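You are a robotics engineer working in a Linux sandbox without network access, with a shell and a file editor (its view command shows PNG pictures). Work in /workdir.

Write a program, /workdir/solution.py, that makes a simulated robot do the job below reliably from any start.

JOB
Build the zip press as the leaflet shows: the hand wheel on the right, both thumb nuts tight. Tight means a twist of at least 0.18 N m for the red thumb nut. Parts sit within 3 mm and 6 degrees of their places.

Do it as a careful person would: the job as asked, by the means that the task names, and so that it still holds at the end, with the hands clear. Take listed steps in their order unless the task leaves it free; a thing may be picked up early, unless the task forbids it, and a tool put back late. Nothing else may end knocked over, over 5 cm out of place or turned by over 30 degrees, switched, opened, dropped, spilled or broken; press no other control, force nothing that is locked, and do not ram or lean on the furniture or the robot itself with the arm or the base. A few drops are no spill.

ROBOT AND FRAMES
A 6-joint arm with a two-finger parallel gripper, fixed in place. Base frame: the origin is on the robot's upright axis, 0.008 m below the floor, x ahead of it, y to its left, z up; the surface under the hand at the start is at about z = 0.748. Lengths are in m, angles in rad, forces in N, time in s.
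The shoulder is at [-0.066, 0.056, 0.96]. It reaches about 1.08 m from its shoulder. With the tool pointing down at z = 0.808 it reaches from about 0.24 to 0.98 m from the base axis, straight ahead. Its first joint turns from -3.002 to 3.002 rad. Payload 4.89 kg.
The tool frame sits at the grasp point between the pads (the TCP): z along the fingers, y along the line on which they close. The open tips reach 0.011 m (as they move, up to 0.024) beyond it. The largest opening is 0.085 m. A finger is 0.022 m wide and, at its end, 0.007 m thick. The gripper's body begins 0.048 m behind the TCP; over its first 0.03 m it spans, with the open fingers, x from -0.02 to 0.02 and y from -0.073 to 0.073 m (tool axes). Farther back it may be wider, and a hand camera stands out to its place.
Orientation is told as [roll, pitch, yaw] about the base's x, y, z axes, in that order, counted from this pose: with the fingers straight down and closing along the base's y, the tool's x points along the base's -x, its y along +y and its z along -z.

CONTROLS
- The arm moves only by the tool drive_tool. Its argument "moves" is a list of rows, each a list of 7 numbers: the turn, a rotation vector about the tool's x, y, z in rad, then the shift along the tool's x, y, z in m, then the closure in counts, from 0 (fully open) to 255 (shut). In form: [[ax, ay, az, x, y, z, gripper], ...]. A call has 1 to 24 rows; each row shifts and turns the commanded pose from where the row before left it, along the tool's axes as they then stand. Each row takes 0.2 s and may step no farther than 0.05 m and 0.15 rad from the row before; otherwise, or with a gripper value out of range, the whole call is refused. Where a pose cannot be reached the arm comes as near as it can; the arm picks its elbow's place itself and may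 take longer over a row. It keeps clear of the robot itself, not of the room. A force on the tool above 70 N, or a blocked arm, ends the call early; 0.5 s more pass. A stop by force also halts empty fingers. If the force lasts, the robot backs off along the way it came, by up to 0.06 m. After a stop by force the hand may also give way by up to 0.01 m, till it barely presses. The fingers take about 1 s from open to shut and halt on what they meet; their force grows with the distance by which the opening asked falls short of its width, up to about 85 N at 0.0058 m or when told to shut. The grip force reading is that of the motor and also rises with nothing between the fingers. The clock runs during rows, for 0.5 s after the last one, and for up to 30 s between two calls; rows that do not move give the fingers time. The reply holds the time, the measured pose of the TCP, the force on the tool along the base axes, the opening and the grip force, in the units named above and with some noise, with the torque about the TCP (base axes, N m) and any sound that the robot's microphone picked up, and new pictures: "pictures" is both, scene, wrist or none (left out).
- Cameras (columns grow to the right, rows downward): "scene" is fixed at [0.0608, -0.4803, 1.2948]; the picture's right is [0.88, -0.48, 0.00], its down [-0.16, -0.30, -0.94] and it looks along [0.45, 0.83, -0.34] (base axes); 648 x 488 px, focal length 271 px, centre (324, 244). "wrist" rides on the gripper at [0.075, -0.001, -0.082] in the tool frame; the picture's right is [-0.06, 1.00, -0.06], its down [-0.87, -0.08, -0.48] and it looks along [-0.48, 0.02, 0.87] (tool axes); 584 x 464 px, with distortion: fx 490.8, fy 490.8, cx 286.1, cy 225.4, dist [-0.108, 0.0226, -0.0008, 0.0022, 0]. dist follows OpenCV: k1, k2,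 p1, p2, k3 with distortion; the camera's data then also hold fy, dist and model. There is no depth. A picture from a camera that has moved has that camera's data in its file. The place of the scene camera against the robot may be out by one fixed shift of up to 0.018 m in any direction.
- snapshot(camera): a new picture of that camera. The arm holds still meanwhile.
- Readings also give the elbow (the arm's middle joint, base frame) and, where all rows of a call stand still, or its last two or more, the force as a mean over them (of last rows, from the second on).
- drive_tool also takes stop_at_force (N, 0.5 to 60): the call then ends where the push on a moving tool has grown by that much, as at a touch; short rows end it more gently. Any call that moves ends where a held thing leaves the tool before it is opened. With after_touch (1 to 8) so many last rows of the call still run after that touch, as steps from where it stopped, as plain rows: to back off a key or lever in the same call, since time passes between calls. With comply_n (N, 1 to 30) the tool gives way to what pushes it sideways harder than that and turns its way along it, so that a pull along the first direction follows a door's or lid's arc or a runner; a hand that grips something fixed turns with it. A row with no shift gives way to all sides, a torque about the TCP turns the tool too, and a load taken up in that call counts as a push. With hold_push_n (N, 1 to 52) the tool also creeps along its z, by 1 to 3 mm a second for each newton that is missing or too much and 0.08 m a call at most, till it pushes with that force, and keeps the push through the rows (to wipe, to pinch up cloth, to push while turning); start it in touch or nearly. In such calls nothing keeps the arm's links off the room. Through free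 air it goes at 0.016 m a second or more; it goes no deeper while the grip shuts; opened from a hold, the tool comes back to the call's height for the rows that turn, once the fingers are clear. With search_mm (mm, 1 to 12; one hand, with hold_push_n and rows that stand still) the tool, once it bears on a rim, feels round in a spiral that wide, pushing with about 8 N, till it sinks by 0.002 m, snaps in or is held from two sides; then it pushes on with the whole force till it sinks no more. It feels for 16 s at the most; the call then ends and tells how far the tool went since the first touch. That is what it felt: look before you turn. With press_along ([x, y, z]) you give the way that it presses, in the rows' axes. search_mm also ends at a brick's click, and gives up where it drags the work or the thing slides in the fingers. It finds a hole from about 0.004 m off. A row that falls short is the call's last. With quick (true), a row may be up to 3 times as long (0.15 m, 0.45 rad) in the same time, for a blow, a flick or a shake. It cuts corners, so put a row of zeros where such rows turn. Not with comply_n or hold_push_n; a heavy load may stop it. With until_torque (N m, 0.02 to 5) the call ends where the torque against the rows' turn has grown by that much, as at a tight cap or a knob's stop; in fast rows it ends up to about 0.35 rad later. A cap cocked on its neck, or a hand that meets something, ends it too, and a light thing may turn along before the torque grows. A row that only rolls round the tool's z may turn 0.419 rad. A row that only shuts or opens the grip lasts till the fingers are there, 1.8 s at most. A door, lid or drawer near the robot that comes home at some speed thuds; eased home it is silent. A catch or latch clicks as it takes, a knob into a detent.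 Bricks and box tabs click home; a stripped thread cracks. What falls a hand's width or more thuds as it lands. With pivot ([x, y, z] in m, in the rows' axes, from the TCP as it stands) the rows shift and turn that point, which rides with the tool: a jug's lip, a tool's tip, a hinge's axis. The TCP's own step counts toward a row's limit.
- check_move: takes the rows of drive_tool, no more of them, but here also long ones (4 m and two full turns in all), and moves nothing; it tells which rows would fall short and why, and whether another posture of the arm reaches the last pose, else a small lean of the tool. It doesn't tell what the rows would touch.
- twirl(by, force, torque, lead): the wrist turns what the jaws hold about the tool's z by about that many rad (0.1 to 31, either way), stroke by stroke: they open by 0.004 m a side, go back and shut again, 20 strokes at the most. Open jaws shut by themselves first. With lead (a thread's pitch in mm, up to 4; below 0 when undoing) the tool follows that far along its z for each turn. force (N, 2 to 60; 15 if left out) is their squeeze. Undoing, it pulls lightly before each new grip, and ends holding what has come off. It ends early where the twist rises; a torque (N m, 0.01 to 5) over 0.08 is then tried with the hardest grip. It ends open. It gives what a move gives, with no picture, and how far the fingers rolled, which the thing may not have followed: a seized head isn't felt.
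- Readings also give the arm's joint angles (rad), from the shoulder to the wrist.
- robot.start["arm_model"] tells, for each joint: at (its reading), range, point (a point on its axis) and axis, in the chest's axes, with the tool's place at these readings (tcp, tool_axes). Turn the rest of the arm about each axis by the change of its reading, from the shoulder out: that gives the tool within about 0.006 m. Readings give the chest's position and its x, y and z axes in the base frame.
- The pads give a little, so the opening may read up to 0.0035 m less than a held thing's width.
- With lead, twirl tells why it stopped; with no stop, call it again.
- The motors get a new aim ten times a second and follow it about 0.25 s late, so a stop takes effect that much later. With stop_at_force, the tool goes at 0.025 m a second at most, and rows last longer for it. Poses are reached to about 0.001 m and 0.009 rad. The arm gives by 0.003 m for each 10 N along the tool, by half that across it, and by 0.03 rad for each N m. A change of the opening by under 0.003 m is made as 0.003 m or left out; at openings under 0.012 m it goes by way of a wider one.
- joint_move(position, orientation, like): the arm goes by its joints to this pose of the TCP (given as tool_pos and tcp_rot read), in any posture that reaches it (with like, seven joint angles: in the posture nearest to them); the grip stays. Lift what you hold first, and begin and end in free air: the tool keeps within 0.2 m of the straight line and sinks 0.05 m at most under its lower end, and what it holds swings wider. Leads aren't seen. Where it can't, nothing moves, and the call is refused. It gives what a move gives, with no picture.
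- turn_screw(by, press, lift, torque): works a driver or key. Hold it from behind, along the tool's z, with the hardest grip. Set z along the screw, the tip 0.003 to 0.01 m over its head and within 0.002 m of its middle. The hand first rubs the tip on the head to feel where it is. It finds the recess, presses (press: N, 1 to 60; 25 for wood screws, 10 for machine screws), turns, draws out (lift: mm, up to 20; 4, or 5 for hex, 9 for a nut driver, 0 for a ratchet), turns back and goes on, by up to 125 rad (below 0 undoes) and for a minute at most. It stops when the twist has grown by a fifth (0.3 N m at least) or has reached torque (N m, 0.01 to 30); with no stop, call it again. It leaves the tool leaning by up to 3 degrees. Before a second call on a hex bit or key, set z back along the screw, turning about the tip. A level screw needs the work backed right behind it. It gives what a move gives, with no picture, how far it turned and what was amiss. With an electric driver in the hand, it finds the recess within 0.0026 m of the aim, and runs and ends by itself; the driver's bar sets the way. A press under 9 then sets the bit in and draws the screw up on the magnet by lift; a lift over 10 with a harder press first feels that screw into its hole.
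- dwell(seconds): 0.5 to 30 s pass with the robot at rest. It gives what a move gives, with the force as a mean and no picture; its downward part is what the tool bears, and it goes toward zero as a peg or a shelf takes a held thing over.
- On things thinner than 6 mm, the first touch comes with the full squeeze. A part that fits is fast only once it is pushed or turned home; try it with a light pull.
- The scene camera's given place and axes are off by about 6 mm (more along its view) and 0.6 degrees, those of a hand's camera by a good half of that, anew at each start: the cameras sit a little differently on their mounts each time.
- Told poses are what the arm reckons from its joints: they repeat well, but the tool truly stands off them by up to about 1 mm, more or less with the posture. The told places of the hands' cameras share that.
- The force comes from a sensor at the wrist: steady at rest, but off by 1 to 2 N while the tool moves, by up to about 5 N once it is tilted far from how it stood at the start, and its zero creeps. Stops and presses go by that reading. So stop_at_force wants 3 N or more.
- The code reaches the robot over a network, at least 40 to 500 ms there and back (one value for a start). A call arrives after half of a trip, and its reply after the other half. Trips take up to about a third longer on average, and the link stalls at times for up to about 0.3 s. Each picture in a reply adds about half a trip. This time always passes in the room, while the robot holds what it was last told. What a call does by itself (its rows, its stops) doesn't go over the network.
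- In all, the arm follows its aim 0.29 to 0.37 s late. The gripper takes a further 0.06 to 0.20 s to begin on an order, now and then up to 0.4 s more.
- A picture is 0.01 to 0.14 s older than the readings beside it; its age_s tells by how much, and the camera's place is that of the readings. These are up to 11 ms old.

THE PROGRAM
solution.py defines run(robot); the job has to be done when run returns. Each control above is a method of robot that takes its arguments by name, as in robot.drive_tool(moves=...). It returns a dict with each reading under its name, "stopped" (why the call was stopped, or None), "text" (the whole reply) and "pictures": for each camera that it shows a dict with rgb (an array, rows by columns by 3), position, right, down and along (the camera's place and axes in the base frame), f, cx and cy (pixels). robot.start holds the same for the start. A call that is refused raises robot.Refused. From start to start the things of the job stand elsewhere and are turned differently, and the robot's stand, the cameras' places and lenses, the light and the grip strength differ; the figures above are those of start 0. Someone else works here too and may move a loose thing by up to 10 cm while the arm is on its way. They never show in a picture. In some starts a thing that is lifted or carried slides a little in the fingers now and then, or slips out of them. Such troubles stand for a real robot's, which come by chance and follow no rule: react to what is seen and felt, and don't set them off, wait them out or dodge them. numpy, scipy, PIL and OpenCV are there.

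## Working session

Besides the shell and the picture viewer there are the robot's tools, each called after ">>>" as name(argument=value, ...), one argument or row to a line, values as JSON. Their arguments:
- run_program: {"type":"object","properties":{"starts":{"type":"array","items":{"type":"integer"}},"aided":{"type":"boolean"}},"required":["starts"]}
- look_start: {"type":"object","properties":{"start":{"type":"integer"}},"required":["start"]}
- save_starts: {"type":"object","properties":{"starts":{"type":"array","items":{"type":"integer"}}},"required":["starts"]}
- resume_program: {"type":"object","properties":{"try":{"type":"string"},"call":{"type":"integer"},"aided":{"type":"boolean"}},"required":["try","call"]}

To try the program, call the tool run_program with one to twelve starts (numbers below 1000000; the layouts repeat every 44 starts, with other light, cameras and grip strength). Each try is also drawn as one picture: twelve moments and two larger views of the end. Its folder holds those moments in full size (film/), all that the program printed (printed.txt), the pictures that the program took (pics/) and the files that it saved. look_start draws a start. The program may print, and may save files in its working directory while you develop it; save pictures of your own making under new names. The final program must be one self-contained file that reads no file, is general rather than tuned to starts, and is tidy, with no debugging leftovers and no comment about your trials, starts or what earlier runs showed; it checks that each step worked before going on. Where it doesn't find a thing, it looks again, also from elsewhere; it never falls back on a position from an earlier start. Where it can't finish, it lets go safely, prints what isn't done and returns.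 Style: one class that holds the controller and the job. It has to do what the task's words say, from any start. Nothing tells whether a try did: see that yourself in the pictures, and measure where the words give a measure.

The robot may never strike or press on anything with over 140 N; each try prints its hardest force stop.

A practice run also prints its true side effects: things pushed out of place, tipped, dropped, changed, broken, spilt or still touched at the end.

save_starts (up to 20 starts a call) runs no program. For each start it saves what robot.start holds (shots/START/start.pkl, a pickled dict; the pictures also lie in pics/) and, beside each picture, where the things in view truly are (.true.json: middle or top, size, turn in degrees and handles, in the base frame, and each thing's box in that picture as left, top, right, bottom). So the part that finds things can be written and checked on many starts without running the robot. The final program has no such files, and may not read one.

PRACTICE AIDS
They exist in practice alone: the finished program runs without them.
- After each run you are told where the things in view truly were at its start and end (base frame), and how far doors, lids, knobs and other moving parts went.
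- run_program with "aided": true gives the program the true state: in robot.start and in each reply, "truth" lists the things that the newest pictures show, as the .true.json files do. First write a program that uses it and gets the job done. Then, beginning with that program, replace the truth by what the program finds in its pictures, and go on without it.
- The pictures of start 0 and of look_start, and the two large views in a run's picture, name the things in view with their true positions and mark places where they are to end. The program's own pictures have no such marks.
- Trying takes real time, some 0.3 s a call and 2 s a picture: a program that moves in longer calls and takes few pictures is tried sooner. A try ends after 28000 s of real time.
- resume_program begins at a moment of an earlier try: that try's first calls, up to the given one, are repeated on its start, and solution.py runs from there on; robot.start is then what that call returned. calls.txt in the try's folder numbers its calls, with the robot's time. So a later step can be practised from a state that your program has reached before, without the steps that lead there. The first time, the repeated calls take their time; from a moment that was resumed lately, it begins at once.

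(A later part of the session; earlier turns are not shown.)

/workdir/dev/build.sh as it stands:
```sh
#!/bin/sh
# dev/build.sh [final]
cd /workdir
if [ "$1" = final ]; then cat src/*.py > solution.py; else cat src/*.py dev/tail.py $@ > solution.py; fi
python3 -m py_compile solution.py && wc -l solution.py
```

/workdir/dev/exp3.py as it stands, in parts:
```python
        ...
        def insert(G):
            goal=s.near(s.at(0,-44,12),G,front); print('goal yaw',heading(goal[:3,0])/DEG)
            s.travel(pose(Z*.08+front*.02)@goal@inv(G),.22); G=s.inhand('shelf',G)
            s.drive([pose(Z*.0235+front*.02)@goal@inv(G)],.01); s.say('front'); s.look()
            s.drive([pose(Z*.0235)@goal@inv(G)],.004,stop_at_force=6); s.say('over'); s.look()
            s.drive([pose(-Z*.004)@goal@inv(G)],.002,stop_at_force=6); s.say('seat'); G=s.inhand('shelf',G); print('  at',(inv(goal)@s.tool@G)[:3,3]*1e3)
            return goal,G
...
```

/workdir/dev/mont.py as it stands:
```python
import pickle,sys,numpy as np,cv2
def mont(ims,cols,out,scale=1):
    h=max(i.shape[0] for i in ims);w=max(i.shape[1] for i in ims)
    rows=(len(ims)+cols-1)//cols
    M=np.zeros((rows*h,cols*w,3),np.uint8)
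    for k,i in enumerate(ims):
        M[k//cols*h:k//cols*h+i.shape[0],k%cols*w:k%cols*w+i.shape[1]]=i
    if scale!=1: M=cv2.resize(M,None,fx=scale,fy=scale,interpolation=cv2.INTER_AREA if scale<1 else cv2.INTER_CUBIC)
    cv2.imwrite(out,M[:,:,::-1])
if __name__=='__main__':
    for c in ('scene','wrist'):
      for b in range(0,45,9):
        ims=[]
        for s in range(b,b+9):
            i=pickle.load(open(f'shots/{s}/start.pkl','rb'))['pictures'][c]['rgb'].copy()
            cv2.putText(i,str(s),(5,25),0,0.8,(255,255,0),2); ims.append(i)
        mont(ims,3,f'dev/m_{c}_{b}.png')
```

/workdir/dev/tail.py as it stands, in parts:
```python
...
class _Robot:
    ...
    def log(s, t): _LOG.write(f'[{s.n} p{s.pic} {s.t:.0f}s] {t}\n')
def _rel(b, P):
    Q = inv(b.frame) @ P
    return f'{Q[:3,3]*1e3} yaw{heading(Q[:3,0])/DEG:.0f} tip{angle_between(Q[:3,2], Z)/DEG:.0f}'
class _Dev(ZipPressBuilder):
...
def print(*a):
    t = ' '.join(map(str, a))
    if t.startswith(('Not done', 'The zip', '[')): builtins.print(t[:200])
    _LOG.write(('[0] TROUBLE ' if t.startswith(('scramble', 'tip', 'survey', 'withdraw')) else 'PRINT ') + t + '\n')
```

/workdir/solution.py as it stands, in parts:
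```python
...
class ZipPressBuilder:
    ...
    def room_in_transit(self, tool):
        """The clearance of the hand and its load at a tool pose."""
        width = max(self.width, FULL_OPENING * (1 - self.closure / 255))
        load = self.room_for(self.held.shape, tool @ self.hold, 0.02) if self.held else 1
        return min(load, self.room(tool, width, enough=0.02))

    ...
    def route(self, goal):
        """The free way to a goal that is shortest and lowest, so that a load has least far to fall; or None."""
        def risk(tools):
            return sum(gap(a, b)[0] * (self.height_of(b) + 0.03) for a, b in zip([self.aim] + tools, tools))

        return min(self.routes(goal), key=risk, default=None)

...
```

View /tmp/m.png

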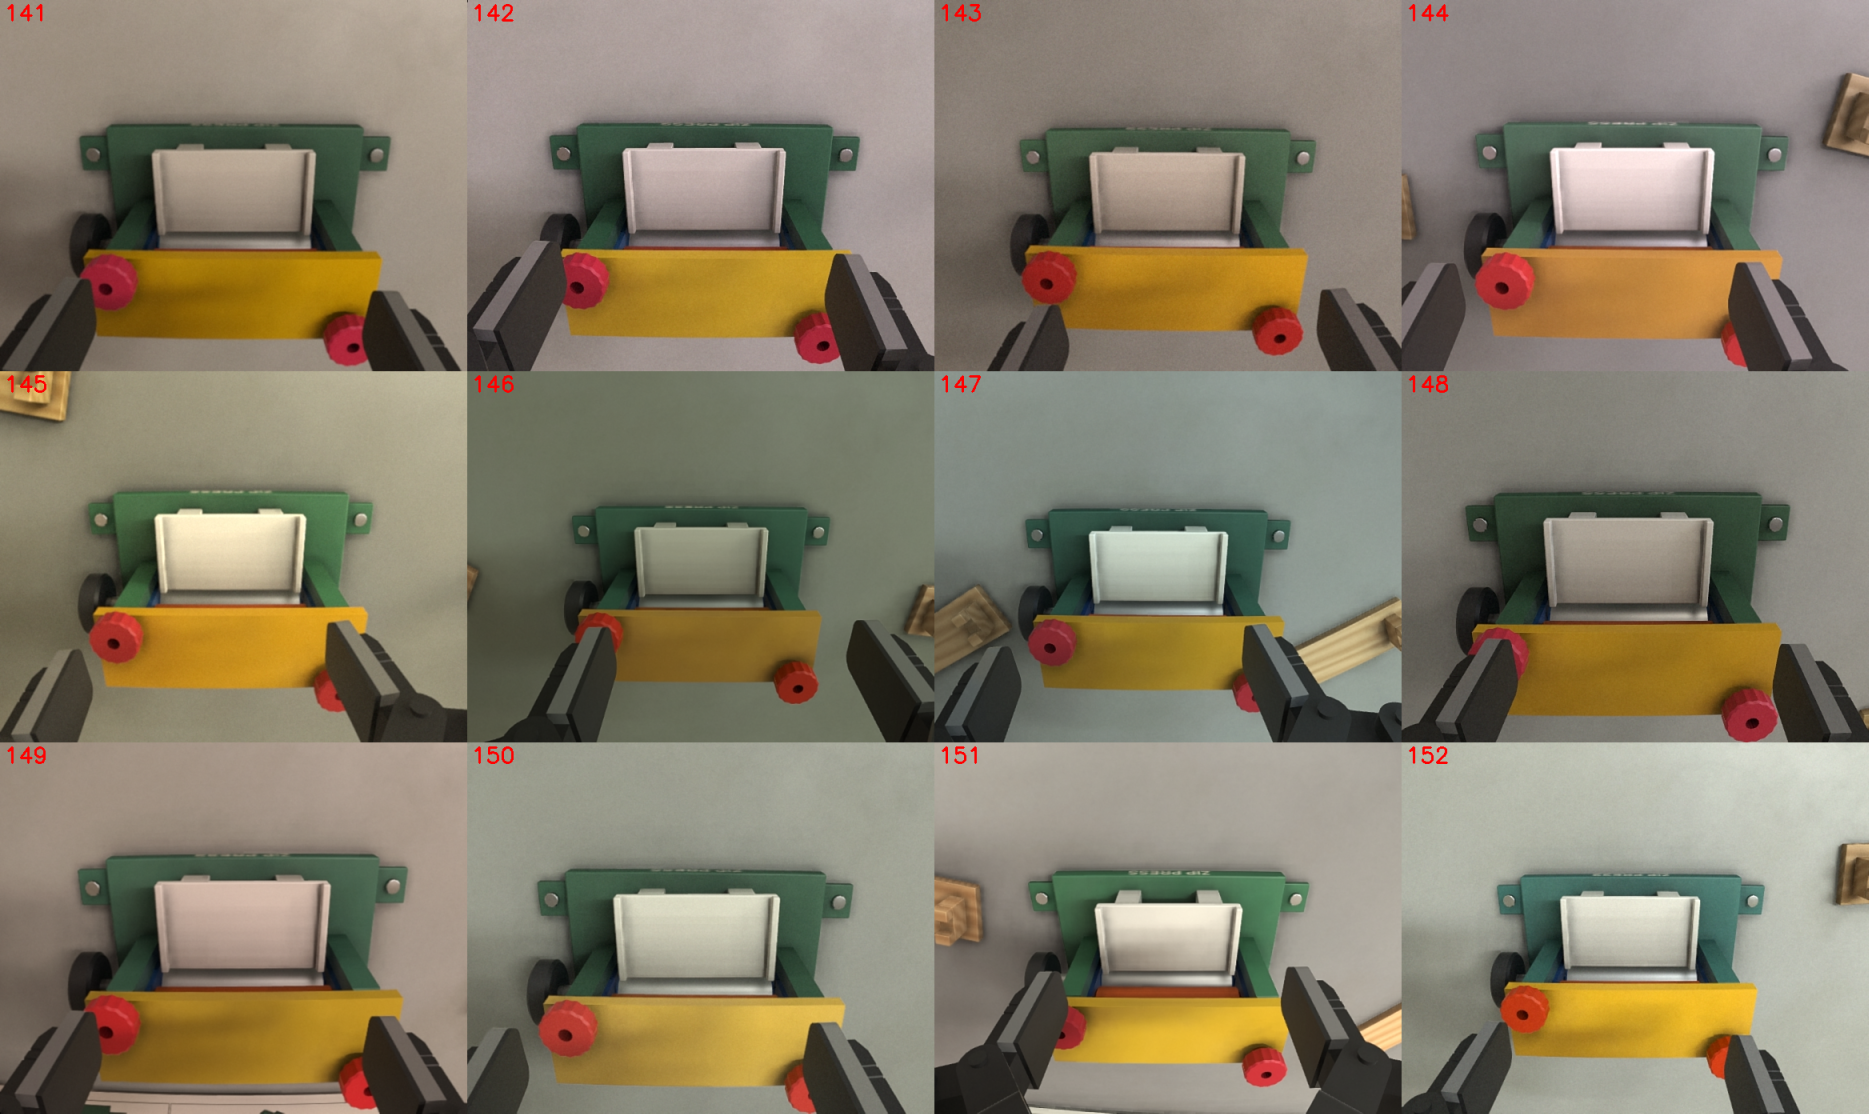

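>>> run_program(
  starts=[153,154,155,156,157,158,159,160,161,162,163,164],
)

```text
start 153: the program ran to its end; ended at 884 s after 277 calls; force stops 0; side effects: none; picture: runs/036_start153/film.png
truly, at the start (base frame, m): blue bearing block middle [0.24, 0.551, 0.761], turned -92.0 degrees; blue bearing block middle [0.244, 0.652, 0.761], turned -30.0 degrees; blue bearing block middle [0.452, 0.471, 0.761], turned -174.0 degrees; blue bearing block middle [0.536, 0.326, 0.761], turned -132.0 degrees; silver drive roller middle [0.829, 0.237, 0.777], turned -3.0 degrees; orange rubber roller middle [0.382, 0.573, 0.777], turned -29.0 degrees; yellow bridge plate middle [0.85, 0.397, 0.756], turned -39.0 degrees; white feed shelf middle [0.665, 0.589, 0.768], turned 114.0 degrees; red thumb nut middle [0.621, 0.769, 0.754], turned 4.0 degrees; red thumb nut middle [0.606, 0.85, 0.754], turned 75.0 degrees; wooden roller rest middle [0.383, 0.574, 0.763], turned -29.0 degrees
truly, at the end (base frame, m): blue bearing block middle [0.571, 0.5, 0.803], turned -38.0 degrees; blue bearing block middle [0.664, 0.427, 0.773], turned 142.0 degrees; blue bearing block middle [0.571, 0.5, 0.773], turned -38.0 degrees; silver drive roller middle [0.629, 0.455, 0.782], turned -38.0 degrees; yellow bridge plate middle [0.618, 0.463, 0.828], turned -38.0 degrees; white feed shelf middle [0.59, 0.43, 0.779], turned 142.0 degrees; red thumb nut middle [0.581, 0.514, 0.845], turned 101.0 degrees; red thumb nut middle [0.653, 0.413, 0.845], turned 74.0 degrees; wooden roller rest middle [0.383, 0.574, 0.763], turned -28.0 degrees; wooden roller rest middle [0.815, 0.237, 0.763], turned -3.0 degrees; leaflet middle [0.856, 0.693, 0.872], turned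 -38.0 degrees; tumbler middle [0.455, 0.758, 0.792], turned 102.0 degrees
The zip press is built.

start 154: the program ran to its end; ended at 1184 s after 332 calls; force stops 0; side effects: none; picture: runs/036_start154/film.png
truly, at the start (base frame, m): blue bearing block middle [0.436, 0.589, 0.761], turned -21.0 degrees; blue bearing block middle [0.168, 0.514, 0.761], turned -173.0 degrees; blue bearing block middle [0.524, 0.56, 0.761], turned -160.0 degrees; blue bearing block middle [0.278, 0.692, 0.761], turned -105.0 degrees; silver drive roller middle [0.644, 0.126, 0.776], turned -55.0 degrees; orange rubber roller middle [0.305, 0.554, 0.776], turned -27.0 degrees; yellow bridge plate middle [0.762, 0.227, 0.756], turned 136.0 degrees; white feed shelf middle [0.599, 0.464, 0.767], turned -158.0 degrees; red thumb nut middle [0.395, 0.649, 0.754], turned -67.0 degrees; red thumb nut middle [0.486, 0.627, 0.754], turned 51.0 degrees; tumbler middle [0.28, 0.374, 0.792], turned -128.0 degrees; wooden roller rest middle [0.305, 0.555, 0.763], turned -27.0 degrees
truly, at the end (base frame, m): blue bearing block middle [0.549, 0.35, 0.772], turned -41.0 degrees; blue bearing block middle [0.549, 0.349, 0.802], turned -41.0 degrees; blue bearing block middle [0.461, 0.427, 0.772], turned 139.0 degrees; silver drive roller middle [0.516, 0.379, 0.781], turned -41.0 degrees; orange rubber roller middle [0.506, 0.387, 0.811], turned -41.0 degrees; yellow bridge plate middle [0.506, 0.388, 0.827], turned 139.0 degrees; white feed shelf middle [0.477, 0.356, 0.779], turned 138.0 degrees; red thumb nut middle [0.538, 0.337, 0.844], turned -105.0 degrees; red thumb nut middle [0.472, 0.44, 0.844], turned 43.0 degrees; tumbler middle [0.28, 0.374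, 0.792], turned -128.0 degrees; wooden roller rest middle [0.305, 0.555, 0.763], turned -27.0 degrees; wooden roller rest middle [0.637, 0.138, 0.763], turned -55.0 degrees; leaflet middle [0.681, 0.695, 0.879], turned -37.0 degrees
upper left bearing block: the bearing block isn't in the fingers
upper left bearing block: the bearing block is no longer where it was
feed shelf: the feed shelf isn't in the fingers
The zip press is built.

start 155: the program ran to its end; ended at 914 s after 250 calls; force stops 0; side effects: none; picture: runs/036_start155/film.png
truly, at the start (base frame, m): blue bearing block middle [0.581, 0.379, 0.758], turned 67.0 degrees; blue bearing block middle [0.502, 0.463, 0.758], turned 38.0 degrees; blue bearing block middle [0.181, 0.525, 0.758], turned 86.0 degrees; blue bearing block middle [0.223, 0.79, 0.758], turned -176.0 degrees; silver drive roller middle [0.56, 0.211, 0.773], turned -31.0 degrees; orange rubber roller middle [0.223, 0.631, 0.773], turned -27.0 degrees; yellow bridge plate middle [0.729, 0.428, 0.752], turned -21.0 degrees; white feed shelf middle [0.463, 0.58, 0.764], turned -37.0 degrees; red thumb nut middle [0.31, 0.427, 0.751], turned 67.0 degrees; red thumb nut middle [0.416, 0.546, 0.751], turned -14.0 degrees; wooden roller rest middle [0.548, 0.217, 0.76], turned -31.0 degrees; tumbler middle [0.19, 0.366, 0.789], turned -2.0 degrees
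truly, at the end (base frame, m): blue bearing block middle [0.483, 0.402, 0.769], turned 138.0 degrees; blue bearing block middle [0.395, 0.48, 0.769], turned 138.0 degrees; blue bearing block middle [0.395, 0.481, 0.799], turned 138.0 degrees; blue bearing block middle [0.482, 0.402, 0.799], turned 138.0 degrees; silver drive roller middle [0.449, 0.432, 0.778], turned -42.0 degrees; yellow bridge plate middle [0.439, 0.441, 0.823], turned -42.0 degrees; white feed shelf middle [0.41, 0.409, 0.776], turned -42.0 degrees; red thumb nut middle [0.471, 0.389, 0.841], turned 115.0 degrees; red thumb nut middle [0.406, 0.493, 0.841], turned 39.0 degrees; tumbler middle [0.19, 0.366, 0.789], turned -2.0 degrees; wooden roller rest middle [0.548, 0.218, 0.76], turned -31.0 degrees; leaflet middle [0.539, 0.72, 0.866], turned -40.0 degrees; wooden roller rest middle [0.223, 0.631, 0.76], turned -27.0 degrees
The zip press is built.

start 156: the program ran to its end; ended at 810 s after 230 calls; force stops 0; side effects: none; picture: runs/036_start156/film.png
truly, at the start (base frame, m): blue bearing block middle [0.489, 0.496, 0.761], turned 15.0 degrees; blue bearing block middle [0.666, 0.519, 0.761], turned -2.0 degrees; blue bearing block middle [0.38, 0.723, 0.761], turned 80.0 degrees; blue bearing block middle [0.287, 0.563, 0.761], turned 4.0 degrees; silver drive roller middle [0.736, 0.285, 0.776], turned -41.0 degrees; orange rubber roller middle [0.475, 0.664, 0.776], turned -74.0 degrees; yellow bridge plate middle [0.776, 0.445, 0.756], turned -11.0 degrees; white feed shelf middle [0.9, 0.307, 0.767], turned 3.0 degrees; red thumb nut middle [0.666, 0.653, 0.754], turned 0.0 degrees; red thumb nut middle [0.613, 0.745, 0.754], turned 112.0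 degrees
truly, at the end (base frame, m): blue bearing block middle [0.669, 0.434, 0.772], turned -42.0 degrees; blue bearing block middle [0.583, 0.511, 0.772], turned -42.0 degrees; blue bearing block middle [0.582, 0.511, 0.801], turned 138.0 degrees; silver drive roller middle [0.635, 0.464, 0.781], turned -42.0 degrees; yellow bridge plate middle [0.625, 0.473, 0.825], turned -42.0 degrees; white feed shelf middle [0.597, 0.441, 0.778], turned -42.0 degrees; red thumb nut middle [0.593, 0.523, 0.842], turned 86.0 degrees; red thumb nut middle [0.657, 0.422, 0.842], turned -158.0 degrees; wooden roller rest middle [0.726, 0.293, 0.763], turned -41.0 degrees; wooden roller rest middle [0.476, 0.665, 0.763], turned -74.0 degrees; leaflet middle [0.917, 0.667, 0.879], turned -37.0 degrees
The zip press is built.

start 157: the program ran to its end; ended at 843 s after 277 calls; force stops 0; side effects: none; picture: runs/036_start157/film.png
truly, at the start (base frame, m): blue bearing block middle [0.548, 0.545, 0.746], turned 46.0 degrees; blue bearing block middle [0.419, 0.8, 0.746], turned -135.0 degrees; blue bearing block middle [0.419, 0.388, 0.746], turned -41.0 degrees; blue bearing block middle [0.517, 0.629, 0.746], turned -153.0 degrees; silver drive roller middle [0.742, 0.214, 0.762], turned -43.0 degrees; orange rubber roller middle [0.415, 0.6, 0.762], turned -72.0 degrees; yellow bridge plate middle [0.522, 0.114, 0.741], turned -14.0 degrees; white feed shelf middle [0.816, 0.299, 0.753], turned 56.0 degrees; red thumb nut middle [0.326, 0.676, 0.739], turned 118.0 degrees; red thumb nut middle [0.453, 0.662, 0.739], turned -139.0 degrees; wooden roller rest middle [0.416, 0.6, 0.748], turned -72.0 degrees
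truly, at the end (base frame, m): blue bearing block middle [0.608, 0.355, 0.758], turned 134.0 degrees; blue bearing block middle [0.608, 0.355, 0.788], turned 134.0 degrees; blue bearing block middle [0.525, 0.44, 0.758], turned -46.0 degrees; blue bearing block middle [0.525, 0.44, 0.788], turned 134.0 degrees; silver drive roller middle [0.577, 0.388, 0.767], turned -46.0 degrees; yellow bridge plate middle [0.567, 0.398, 0.812], turned -46.0 degrees; white feed shelf middle [0.535, 0.368, 0.765], turned 133.0 degrees; red thumb nut middle [0.595, 0.343, 0.83], turned 75.0 degrees; red thumb nut middle [0.537, 0.452, 0.83], turned 145.0 degrees; wooden roller rest middle [0.733, 0.224, 0.748], turned -43.0 degrees; wooden roller rest middle [0.416, 0.6, 0.748], turned -72.0 degrees; leaflet middle [0.817, 0.6, 0.864], turned -38.0 degrees
The zip press is built.

start 158: the program ran to its end; ended at 823 s after 236 calls; force stops 0; side effects: none; picture: runs/036_start158/film.png
truly, at the start (base frame, m): blue bearing block middle [0.338, 0.594, 0.755], turned 65.0 degrees; blue bearing block middle [0.575, 0.629, 0.755], turned 86.0 degrees; blue bearing block middle [0.333, 0.354, 0.755], turned 71.0 degrees; blue bearing block middle [0.314, 0.527, 0.755], turned 68.0 degrees; silver drive roller middle [0.642, 0.193, 0.77], turned -21.0 degrees; orange rubber roller middle [0.391, 0.69, 0.77], turned -34.0 degrees; yellow bridge plate middle [0.696, 0.539, 0.75], turned 31.0 degrees; white feed shelf middle [0.833, 0.287, 0.761], turned 135.0 degrees; red thumb nut middle [0.511, 0.699, 0.748], turned -65.0 degrees; red thumb nut middle [0.46, 0.777, 0.748], turned 110.0 degrees; wooden roller rest middle [0.629, 0.197, 0.757],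 turned -21.0 degrees
truly, at the end (base frame, m): blue bearing block middle [0.591, 0.459, 0.767], turned 140.0 degrees; blue bearing block middle [0.5, 0.536, 0.767], turned 140.0 degrees; blue bearing block middle [0.591, 0.459, 0.796], turned 140.0 degrees; blue bearing block middle [0.501, 0.535, 0.796], turned 140.0 degrees; silver drive roller middle [0.556, 0.489, 0.775], turned -40.0 degrees; yellow bridge plate middle [0.547, 0.497, 0.821], turned -40.0 degrees; white feed shelf middle [0.518, 0.464, 0.773], turned 140.0 degrees; red thumb nut middle [0.511, 0.548, 0.838], turned 166.0 degrees; red thumb nut middle [0.579, 0.446, 0.838], turned -74.0 degrees; wooden roller rest middle [0.391, 0.691, 0.757], turned -34.0 degrees; wooden roller rest middle [0.629, 0.197, 0.757], turned -21.0 degrees; leaflet middle [0.768, 0.759, 0.863], turned -45.0 degrees
The zip press is built.

start 159: the program ran to its end; ended at 947 s after 288 calls; force stops 0; side effects: none; picture: runs/036_start159/film.png
truly, at the start (base frame, m): blue bearing block middle [0.498, 0.693, 0.758], turned -55.0 degrees; blue bearing block middle [0.316, 0.475, 0.758], turned 106.0 degrees; blue bearing block middle [0.456, 0.933, 0.758], turned 121.0 degrees; blue bearing block middle [0.366, 0.433, 0.758], turned -7.0 degrees; silver drive roller middle [0.759, 0.343, 0.774], turned -30.0 degrees; orange rubber roller middle [0.362, 0.678, 0.774], turned -15.0 degrees; yellow bridge plate middle [0.74, 0.529, 0.753], turned -164.0 degrees; white feed shelf middle [0.616, 0.391, 0.765], turned -143.0 degrees; red thumb nut middle [0.467, 0.776, 0.751], turned 132.0 degrees; red thumb nut middle [0.477, 0.873, 0.751], turned 28.0 degrees; wooden roller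 rest middle [0.362, 0.679, 0.76], turned -15.0 degrees; tumbler middle [0.363, 0.267, 0.789], turned -81.0 degrees
truly, at the end (base frame, m): blue bearing block middle [0.481, 0.586, 0.77], turned -38.0 degrees; blue bearing block middle [0.481, 0.586, 0.8], turned 142.0 degrees; blue bearing block middle [0.574, 0.512, 0.77], turned -39.0 degrees; silver drive roller middle [0.539, 0.54, 0.779], turned -38.0 degrees; orange rubber roller middle [0.528, 0.549, 0.809], turned -38.0 degrees; yellow bridge plate middle [0.528, 0.549, 0.825], turned 142.0 degrees; white feed shelf middle [0.501, 0.515, 0.777], turned -39.0 degrees; red thumb nut middle [0.492, 0.599, 0.843], turned 150.0 degrees; red thumb nut middle [0.564, 0.498, 0.843], turned -16.0 degrees; wooden roller rest middle [0.362, 0.679, 0.76], turned -15.0 degrees; tumbler middle [0.363, 0.267, 0.789], turned -81.0 degrees; wooden roller rest middle [0.747, 0.349, 0.76], turned -30.0 degrees; leaflet middle [0.766, 0.786, 0.871], turned -37.0 degrees
feed shelf: the feed shelf isn't in the fingers
The zip press is built.

start 160: the program ran to its end; ended at 780 s after 244 calls; force stops 0; side effects: none; picture: runs/036_start160/film.png
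truly, at the start (base frame, m): blue bearing block middle [0.296, 0.293, 0.75], turned -35.0 degrees; blue bearing block middle [0.353, 0.402, 0.75], turned -20.0 degrees; blue bearing block middle [0.568, 0.465, 0.75], turned -43.0 degrees; blue bearing block middle [0.569, 0.716, 0.75], turned 11.0 degrees; silver drive roller middle [0.654, 0.089, 0.765], turned -36.0 degrees; orange rubber roller middle [0.368, 0.584, 0.765], turned -22.0 degrees; yellow bridge plate middle [0.771, 0.354, 0.745], turned -123.0 degrees; white feed shelf middle [0.858, 0.147, 0.756], turned 113.0 degrees; red thumb nut middle [0.461, 0.515, 0.743], turned -16.0 degrees; red thumb nut middle [0.485, 0.601, 0.743], turned -133.0 degrees; wooden roller rest middle [0.644, 0.098, 0.752], turned -36.0 degrees; tumbler middle [0.397, 0.188, 0.782], turned 39.0 degrees
truly, at the end (base frame, m): blue bearing block middle [0.642, 0.314, 0.762], turned -49.0 degrees; blue bearing block middle [0.567, 0.401, 0.762], turned -49.0 degrees; silver drive roller middle [0.613, 0.348, 0.77], turned -49.0 degrees; yellow bridge plate middle [0.604, 0.358, 0.814], turned 131.0 degrees; white feed shelf middle [0.573, 0.33, 0.768], turned 131.0 degrees; red thumb nut middle [0.579, 0.412, 0.831], turned -132.0 degrees; red thumb nut middle [0.629, 0.304, 0.831], turned 129.0 degrees; tumbler middle [0.397, 0.188, 0.782], turned 39.0 degrees; wooden roller rest middle [0.645, 0.099, 0.752], turned -37.0 degrees; wooden roller rest middle [0.368, 0.583, 0.752], turned -22.0 degrees; leaflet middle [0.883, 0.572, 0.869], turned -52.0 degrees
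right thumb nut: the thumb nut is no longer where it was
The zip press is built.

start 161: the program ran to its end; ended at 890 s after 253 calls; force stops 0; side effects: none; picture: runs/036_start161/film.png
truly, at the start (base frame, m): blue bearing block middle [0.605, 0.487, 0.747], turned -49.0 degrees; blue bearing block middle [0.685, 0.525, 0.747], turned -68.0 degrees; blue bearing block middle [0.605, 0.293, 0.747], turned -9.0 degrees; blue bearing block middle [0.545, 0.437, 0.747], turned -147.0 degrees; silver drive roller middle [0.936, 0.185, 0.762], turned -35.0 degrees; orange rubber roller middle [0.573, 0.668, 0.762], turned -40.0 degrees; yellow bridge plate middle [0.828, 0.408, 0.741], turned 65.0 degrees; white feed shelf middle [0.722, 0.078, 0.753], turned 144.0 degrees; red thumb nut middle [0.601, 0.542, 0.74], turned 0.0 degrees; red thumb nut middle [0.509, 0.368, 0.74], turned 14.0 degrees; tumbler middle [0.533, 0.146, 0.778], turned -175.0 degrees
truly, at the end (base frame, m): blue bearing block middle [0.714, 0.343, 0.787], turned -47.0 degrees; blue bearing block middle [0.635, 0.429, 0.787], turned -47.0 degrees; blue bearing block middle [0.634, 0.429, 0.758], turned -47.0 degrees; blue bearing block middle [0.714, 0.343, 0.758], turned -47.0 degrees; silver drive roller middle [0.684, 0.376, 0.767], turned -47.0 degrees; yellow bridge plate middle [0.675, 0.387, 0.812], turned -47.0 degrees; white feed shelf middle [0.643, 0.357, 0.765], turned 133.0 degrees; red thumb nut middle [0.701, 0.332, 0.829], turned 112.0 degrees; red thumb nut middle [0.647, 0.441, 0.829], turned 76.0 degrees; tumbler middle [0.533, 0.146, 0.778], turned -175.0 degrees; wooden roller rest middle [0.572, 0.668, 0.748], turned -40.0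 degrees; leaflet middle [0.959, 0.571, 0.869], turned -49.0 degrees; wooden roller rest middle [0.925, 0.193, 0.748], turned -35.0 degrees
lower right bearing block: the bearing block has shifted too far in the fingers
upper right bearing block: the bearing block is no longer where it was
The zip press is built.

start 162: the program ran to its end; ended at 801 s after 231 calls; force stops 0; side effects: none; picture: runs/036_start162/film.png
truly, at the start (base frame, m): blue bearing block middle [0.274, 0.755, 0.75], turned 6.0 degrees; blue bearing block middle [0.166, 0.676, 0.75], turned 102.0 degrees; blue bearing block middle [0.144, 0.535, 0.75], turned -58.0 degrees; blue bearing block middle [0.306, 0.458, 0.75], turned 8.0 degrees; silver drive roller middle [0.686, 0.203, 0.765], turned -61.0 degrees; orange rubber roller middle [0.244, 0.625, 0.765], turned -73.0 degrees; yellow bridge plate middle [0.572, 0.533, 0.745], turned 146.0 degrees; white feed shelf middle [0.462, 0.272, 0.756], turned -78.0 degrees; red thumb nut middle [0.544, 0.665, 0.743], turned -83.0 degrees; red thumb nut middle [0.386, 0.792, 0.743], turned 158.0 degrees; wooden roller rest middle [0.243, 0.624, 0.752], turned -73.0 degrees
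truly, at the end (base frame, m): blue bearing block middle [0.524, 0.42, 0.761], turned -44.0 degrees; blue bearing block middle [0.441, 0.501, 0.761], turned -44.0 degrees; silver drive roller middle [0.491, 0.451, 0.77], turned -44.0 degrees; orange rubber roller middle [0.482, 0.461, 0.799], turned 136.0 degrees; yellow bridge plate middle [0.482, 0.461, 0.814], turned 136.0 degrees; white feed shelf middle [0.453, 0.43, 0.768], turned -44.0 degrees; red thumb nut middle [0.453, 0.513, 0.831], turned 88.0 degrees; red thumb nut middle [0.512, 0.409, 0.831], turned -117.0 degrees; wooden roller rest middle [0.243, 0.625, 0.752], turned -73.0 degrees; wooden roller rest middle [0.679, 0.214, 0.752], turned -61.0 degrees; leaflet middle [0.77, 0.672, 0.863], turned -48.0 degrees
The zip press is built.

start 163: the program ran to its end; ended at 1056 s after 301 calls; force stops 0; side effects: none; picture: runs/036_start163/film.png
truly, at the start (base frame, m): blue bearing block middle [0.48, 0.241, 0.758], turned -102.0 degrees; blue bearing block middle [0.275, 0.257, 0.758], turned -34.0 degrees; blue bearing block middle [0.541, 0.633, 0.758], turned 51.0 degrees; blue bearing block middle [0.355, 0.57, 0.758], turned -51.0 degrees; silver drive roller middle [0.64, 0.016, 0.773], turned -53.0 degrees; orange rubber roller middle [0.457, 0.43, 0.773], turned -79.0 degrees; yellow bridge plate middle [0.797, 0.156, 0.753], turned 161.0 degrees; white feed shelf middle [0.634, 0.399, 0.764], turned -40.0 degrees; red thumb nut middle [0.559, 0.592, 0.752], turned -145.0 degrees; red thumb nut middle [0.401, 0.564, 0.752], turned 156.0 degrees; wooden roller rest middle [0.632, 0.025, 0.76], turned -53.0 degrees
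truly, at the end (base frame, m): blue bearing block middle [0.567, 0.292, 0.769], turned -51.0 degrees; blue bearing block middle [0.636, 0.205, 0.769], turned -51.0 degrees; blue bearing block middle [0.637, 0.205, 0.797], turned -51.0 degrees; silver drive roller middle [0.61, 0.238, 0.777], turned -51.0 degrees; orange rubber roller middle [0.602, 0.248, 0.805], turned 129.0 degrees; yellow bridge plate middle [0.602, 0.248, 0.82], turned 128.0 degrees; white feed shelf middle [0.57, 0.224, 0.775], turned -52.0 degrees; red thumb nut middle [0.58, 0.302, 0.837], turned -100.0 degrees; red thumb nut middle [0.624, 0.196, 0.837], turned 137.0 degrees; wooden roller rest middle [0.632, 0.025, 0.76], turned -53.0 degrees; wooden roller rest middle [0.456, 0.429, 0.76], turned -79.0 degrees; leaflet middle [0.817, 0.507, 0.882], turned -47.0 degrees
feed shelf: the feed shelf isn't in the fingers
The zip press is built.

start 164: the program ran to its end; ended at 1318 s after 350 calls; force stops 0; side effects: none; picture: runs/036_start164/film.png
truly, at the start (base frame, m): blue bearing block middle [0.697, 0.488, 0.747], turned -119.0 degrees; blue bearing block middle [0.45, 0.625, 0.747], turned 64.0 degrees; blue bearing block middle [0.284, 0.784, 0.747], turned -4.0 degrees; blue bearing block middle [0.328, 0.514, 0.747], turned 70.0 degrees; silver drive roller middle [0.678, 0.19, 0.762], turned -25.0 degrees; orange rubber roller middle [0.36, 0.63, 0.762], turned -77.0 degrees; yellow bridge plate middle [0.502, 0.304, 0.742], turned -175.0 degrees; white feed shelf middle [0.809, 0.213, 0.753], turned 178.0 degrees; wooden roller rest middle [0.667, 0.197, 0.748], turned -25.0 degrees
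truly, at the end (base frame, m): blue bearing block middle [0.495, 0.486, 0.758], turned -49.0 degrees; blue bearing block middle [0.57, 0.4, 0.758], turned 131.0 degrees; silver drive roller middle [0.542, 0.433, 0.766], turned -49.0 degrees; orange rubber roller middle [0.533, 0.443, 0.795], turned 131.0 degrees; yellow bridge plate middle [0.533, 0.442, 0.81], turned 131.0 degrees; white feed shelf middle [0.502, 0.415, 0.764], turned 131.0 degrees; red thumb nut middle [0.558, 0.389, 0.827], turned -109.0 degrees; red thumb nut middle [0.508, 0.496, 0.827], turned 47.0 degrees; tumbler middle [0.291, 0.325, 0.778], turned -43.0 degrees; wooden roller rest middle [0.634, 0.204, 0.748], turned -27.0 degrees; wooden roller rest middle [0.361, 0.63, 0.748], turned -77.0 degrees; leaflet middle [0.763, 0.696, 0.87], turned -50.0 degrees
upper left bearing block: the bearing block is no longer where it was
feed shelf: the feed shelf isn't in the fingers
The zip press is built.
```

View /workdir/runs/036_start164/film.png

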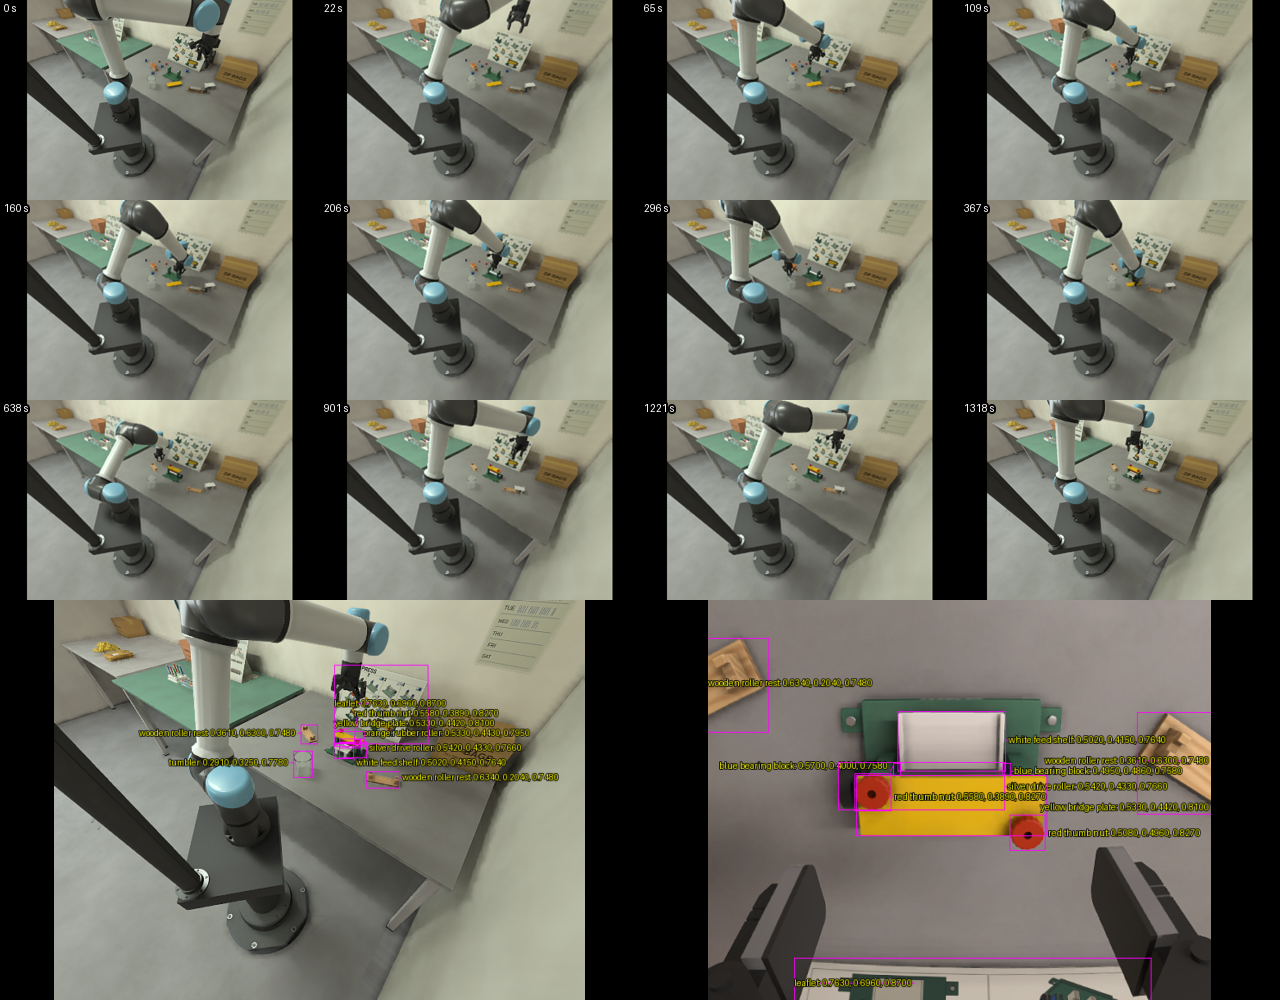

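```bash
cd /workdir; ls runs/036_start164 runs/036_start164/film; ls runs/036_start164/pics/*.png | wc -l; tail -130 runs/036_start164/calls.txt | cut -c1-140
```

```text
runs/036_start164:
calls.txt
film
film.png
pics
printed.txt
solution.py

runs/036_start164/film:
00_0s.png
01_22s.png
02_65s.png
03_109s.png
04_160s.png
05_206s.png
06_296s.png
07_367s.png
08_638s.png
09_901s.png
10_1221s.png
11_1318s.png
124
221 865.2 s twirl
222 867.1 s drive_tool
223 869.9 s drive_tool
224 870.1 s snapshot
225 874.2 s drive_tool
226 874.4 s snapshot
227 878.2 s drive_tool
228 878.4 s snapshot
229 881.6 s drive_tool
230 883.1 s drive_tool
231 883.3 s snapshot
232 885.5 s drive_tool
233 891.1 s drive_tool
234 893.8 s drive_tool
235 900.7 s drive_tool
236 901.8 s drive_tool
237 902.0 s snapshot
238 906.1 s drive_tool
239 906.3 s snapshot
240 910.5 s drive_tool
241 910.7 s snapshot
242 938.6 s drive_tool
243 940.3 s drive_tool
244 940.5 s snapshot
245 944.4 s drive_tool
246 944.6 s snapshot
247 948.9 s drive_tool
248 949.1 s snapshot
249 977.2 s drive_tool
250 979.7 s drive_tool
251 979.9 s snapshot
252 984.9 s drive_tool
253 985.1 s snapshot
254 990.2 s drive_tool
255 990.4 s snapshot
256 1014.3 s drive_tool
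257 1014.5 s snapshot
258 1016.7 s drive_tool
259 1016.9 s snapshot
260 1019.1 s drive_tool
261 1019.4 s snapshot
262 1022.4 s drive_tool
263 1022.6 s snapshot
264 1025.2 s drive_tool
265 1025.4 s snapshot
266 1027.9 s drive_tool
267 1028.1 s snapshot
268 1030.9 s drive_tool
269 1031.1 s snapshot
270 1033.6 s drive_tool
271 1033.8 s snapshot
272 1036.6 s drive_tool
273 1036.8 s snapshot
274 1039.8 s drive_tool
275 1040.0 s snapshot
276 1042.3 s drive_tool
277 1042.5 s snapshot
278 1044.7 s drive_tool
279 1044.9 s snapshot
280 1078.9 s drive_tool
281 1079.1 s snapshot
282 1083.1 s drive_tool
283 1083.3 s snapshot
284 1087.4 s drive_tool
285 1087.6 s snapshot
286 1118.4 s drive_tool
287 1124.1 s drive_tool
288 1125.8 s drive_tool
289 1126.0 s snapshot
290 1130.1 s drive_tool
291 1130.3 s snapshot
292 1134.1 s drive_tool
293 1134.3 s snapshot
294 1153.1 s drive_tool
295 1153.3 s snapshot
296 1155.5 s drive_tool
297 1155.7 s snapshot
298 1158.1 s drive_tool
299 1158.3 s snapshot
300 1161.4 s drive_tool
301 1161.6 s snapshot
302 1164.2 s drive_tool
303 1164.4 s snapshot
304 1166.9 s drive_tool
305 1167.1 s snapshot
306 1170.1 s drive_tool
307 1170.3 s snapshot
308 1173.0 s drive_tool
309 1173.2 s snapshot
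310 1175.8 s drive_tool
311 1176.0 s snapshot
312 1179.1 s drive_tool
313 1179.3 s snapshot
314 1181.9 s drive_tool
315 1182.1 s snapshot
316 1184.5 s drive_tool
317 1184.7 s snapshot
318 1220.5 s drive_tool
319 1224.2 s drive_tool
320 1224.5 s snapshot
321 1228.3 s drive_tool
322 1228.5 s snapshot
323 1232.6 s drive_tool
324 1232.8 s snapshot
325 1252.0 s drive_tool
326 1252.2 s snapshot
327 1259.5 s drive_tool
328 1259.7 s snapshot
329 1263.6 s drive_tool
330 1263.8 s snapshot
331 1267.8 s drive_tool
332 1268.0 s snapshot
333 1280.0 s drive_tool
334 1280.2 s snapshot
335 1283.7 s drive_tool
336 1285.3 s drive_tool
337 1285.5 s snapshot
338 1287.7 s drive_tool
339 1296.1 s drive_tool
340 1299.6 s drive_tool
341 1299.8 s snapshot
342 1302.5 s drive_tool
343 1304.8 s drive_tool
344 1309.2 s drive_tool
345 1310.7 s drive_tool
346 1312.6 s drive_tool
347 1314.4 s drive_tool
348 1314.6 s snapshot
349 1315.9 s drive_tool
350 1317.8 s drive_tool
```

```bash
cd /workdir && cat > /tmp/pc.py <<'E'
import sys,glob,os,cv2; sys.path.insert(0,'dev')
from mont import mont
d=sys.argv[1]; calls=[int(l.split()[0]) for l in open(d+'/calls.txt') if l.strip().endswith('snapshot')]
fs=[f for f in sorted(glob.glob(d+'/pics/*.png'),key=lambda f:int(os.path.basename(f).split('_')[0])) if not os.path.basename(f).startswith('000')]
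print(len(calls),len(fs))
ims=[]
for c in map(int,sys.argv[2:]):
    i=cv2.imread(fs[calls.index(c)])[:,:,::-1].copy(); cv2.putText(i,str(c),(5,25),0,0.9,(255,0,0),2); ims.append(i)
mont(ims,4,'/tmp/m.png',0.8)
E
python3 /tmp/pc.py runs/036_start164 226 228 231 237 239 241 244 251 320 322 334 337
```

```text
122 122
```

View /tmp/m.png

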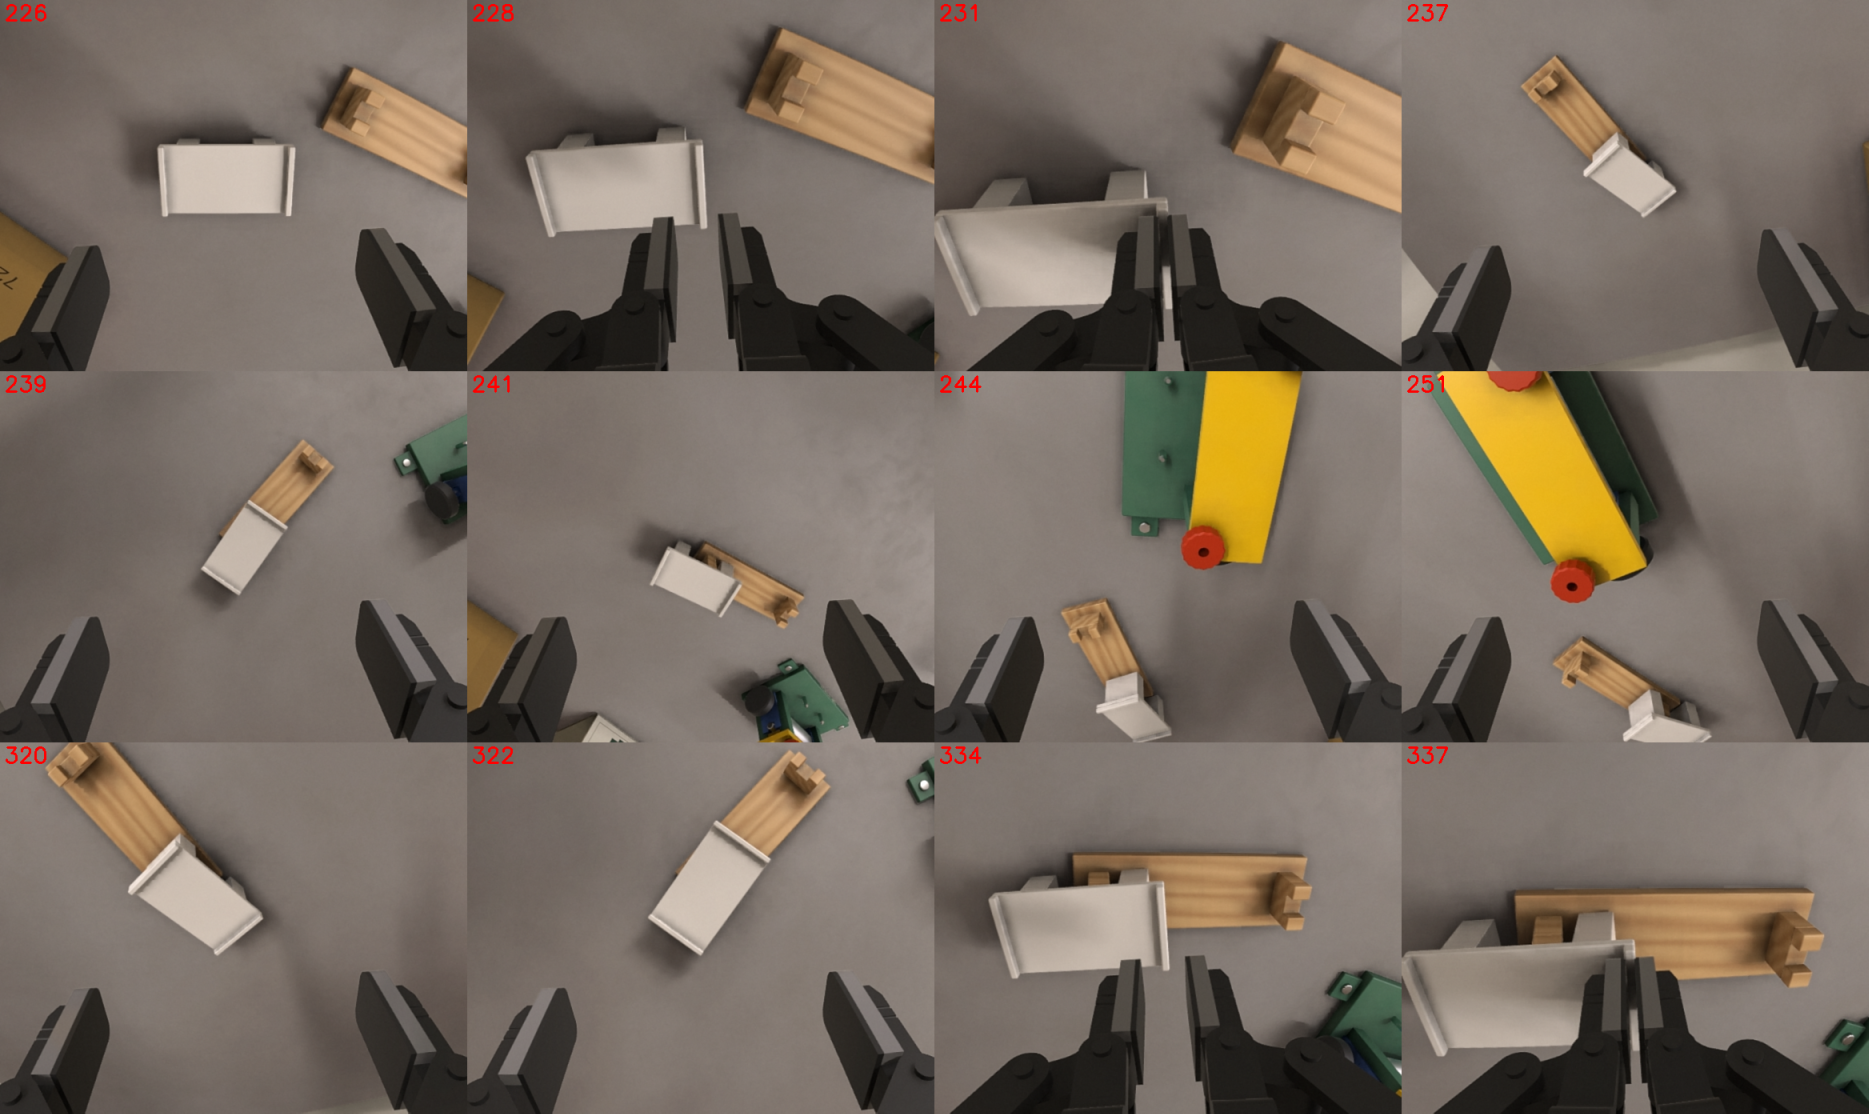

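```bash
cd /workdir && cp solution.py old/final_v11.py && cat > dev/x_route.py <<'E'

_route0 = _Dev.travel
def _travel(s, goal):
    if s.held and s.held.name == 'shelf':
        s.robot.log('THINGS ' + '; '.join(f'{t.name} {_rel(s, t.place)}' for t in s.things if t.place is not None and t.name in ('rest', 'tumbler')))
        for t in s.route(goal) or []: s.robot.log(f'  ROUTE {_rel(s, t @ s.hold)} room {s.room_in_transit(t)*1e3:.0f}')
    return _route0(s, goal)
_Dev.travel = _travel
E
dev/build.sh dev/x_route.py
```

```text
1687 solution.py
```

>>> run_program(
  starts=[164],
)

```text
start 164: the program ran to its end; ended at 1106 s after 310 calls; force stops 0; side effects: none; picture: runs/037_start164/film.png
truly, at the start (base frame, m): blue bearing block middle [0.697, 0.488, 0.747], turned -119.0 degrees; blue bearing block middle [0.45, 0.625, 0.747], turned 64.0 degrees; blue bearing block middle [0.284, 0.784, 0.747], turned -4.0 degrees; blue bearing block middle [0.328, 0.514, 0.747], turned 70.0 degrees; silver drive roller middle [0.678, 0.19, 0.762], turned -25.0 degrees; orange rubber roller middle [0.36, 0.63, 0.762], turned -77.0 degrees; yellow bridge plate middle [0.502, 0.304, 0.742], turned -175.0 degrees; white feed shelf middle [0.809, 0.213, 0.753], turned 178.0 degrees; wooden roller rest middle [0.667, 0.197, 0.748], turned -25.0 degrees
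truly, at the end (base frame, m): blue bearing block middle [0.495, 0.486, 0.758], turned -49.0 degrees; blue bearing block middle [0.57, 0.4, 0.758], turned 131.0 degrees; silver drive roller middle [0.542, 0.433, 0.766], turned -49.0 degrees; orange rubber roller middle [0.533, 0.443, 0.795], turned 131.0 degrees; yellow bridge plate middle [0.533, 0.443, 0.81], turned 131.0 degrees; white feed shelf middle [0.502, 0.416, 0.764], turned 131.0 degrees; red thumb nut middle [0.558, 0.389, 0.827], turned -49.0 degrees; red thumb nut middle [0.508, 0.496, 0.827], turned 28.0 degrees; tumbler middle [0.291, 0.325, 0.778], turned -43.0 degrees; wooden roller rest middle [0.361, 0.63, 0.748], turned -77.0 degrees; wooden roller rest middle [0.667, 0.197, 0.748], turned -26.0 degrees; leaflet middle [0.763, 0.696, 0.87], turned -50.0 degrees
The zip press is built.
[2] parks, cpu 132
```

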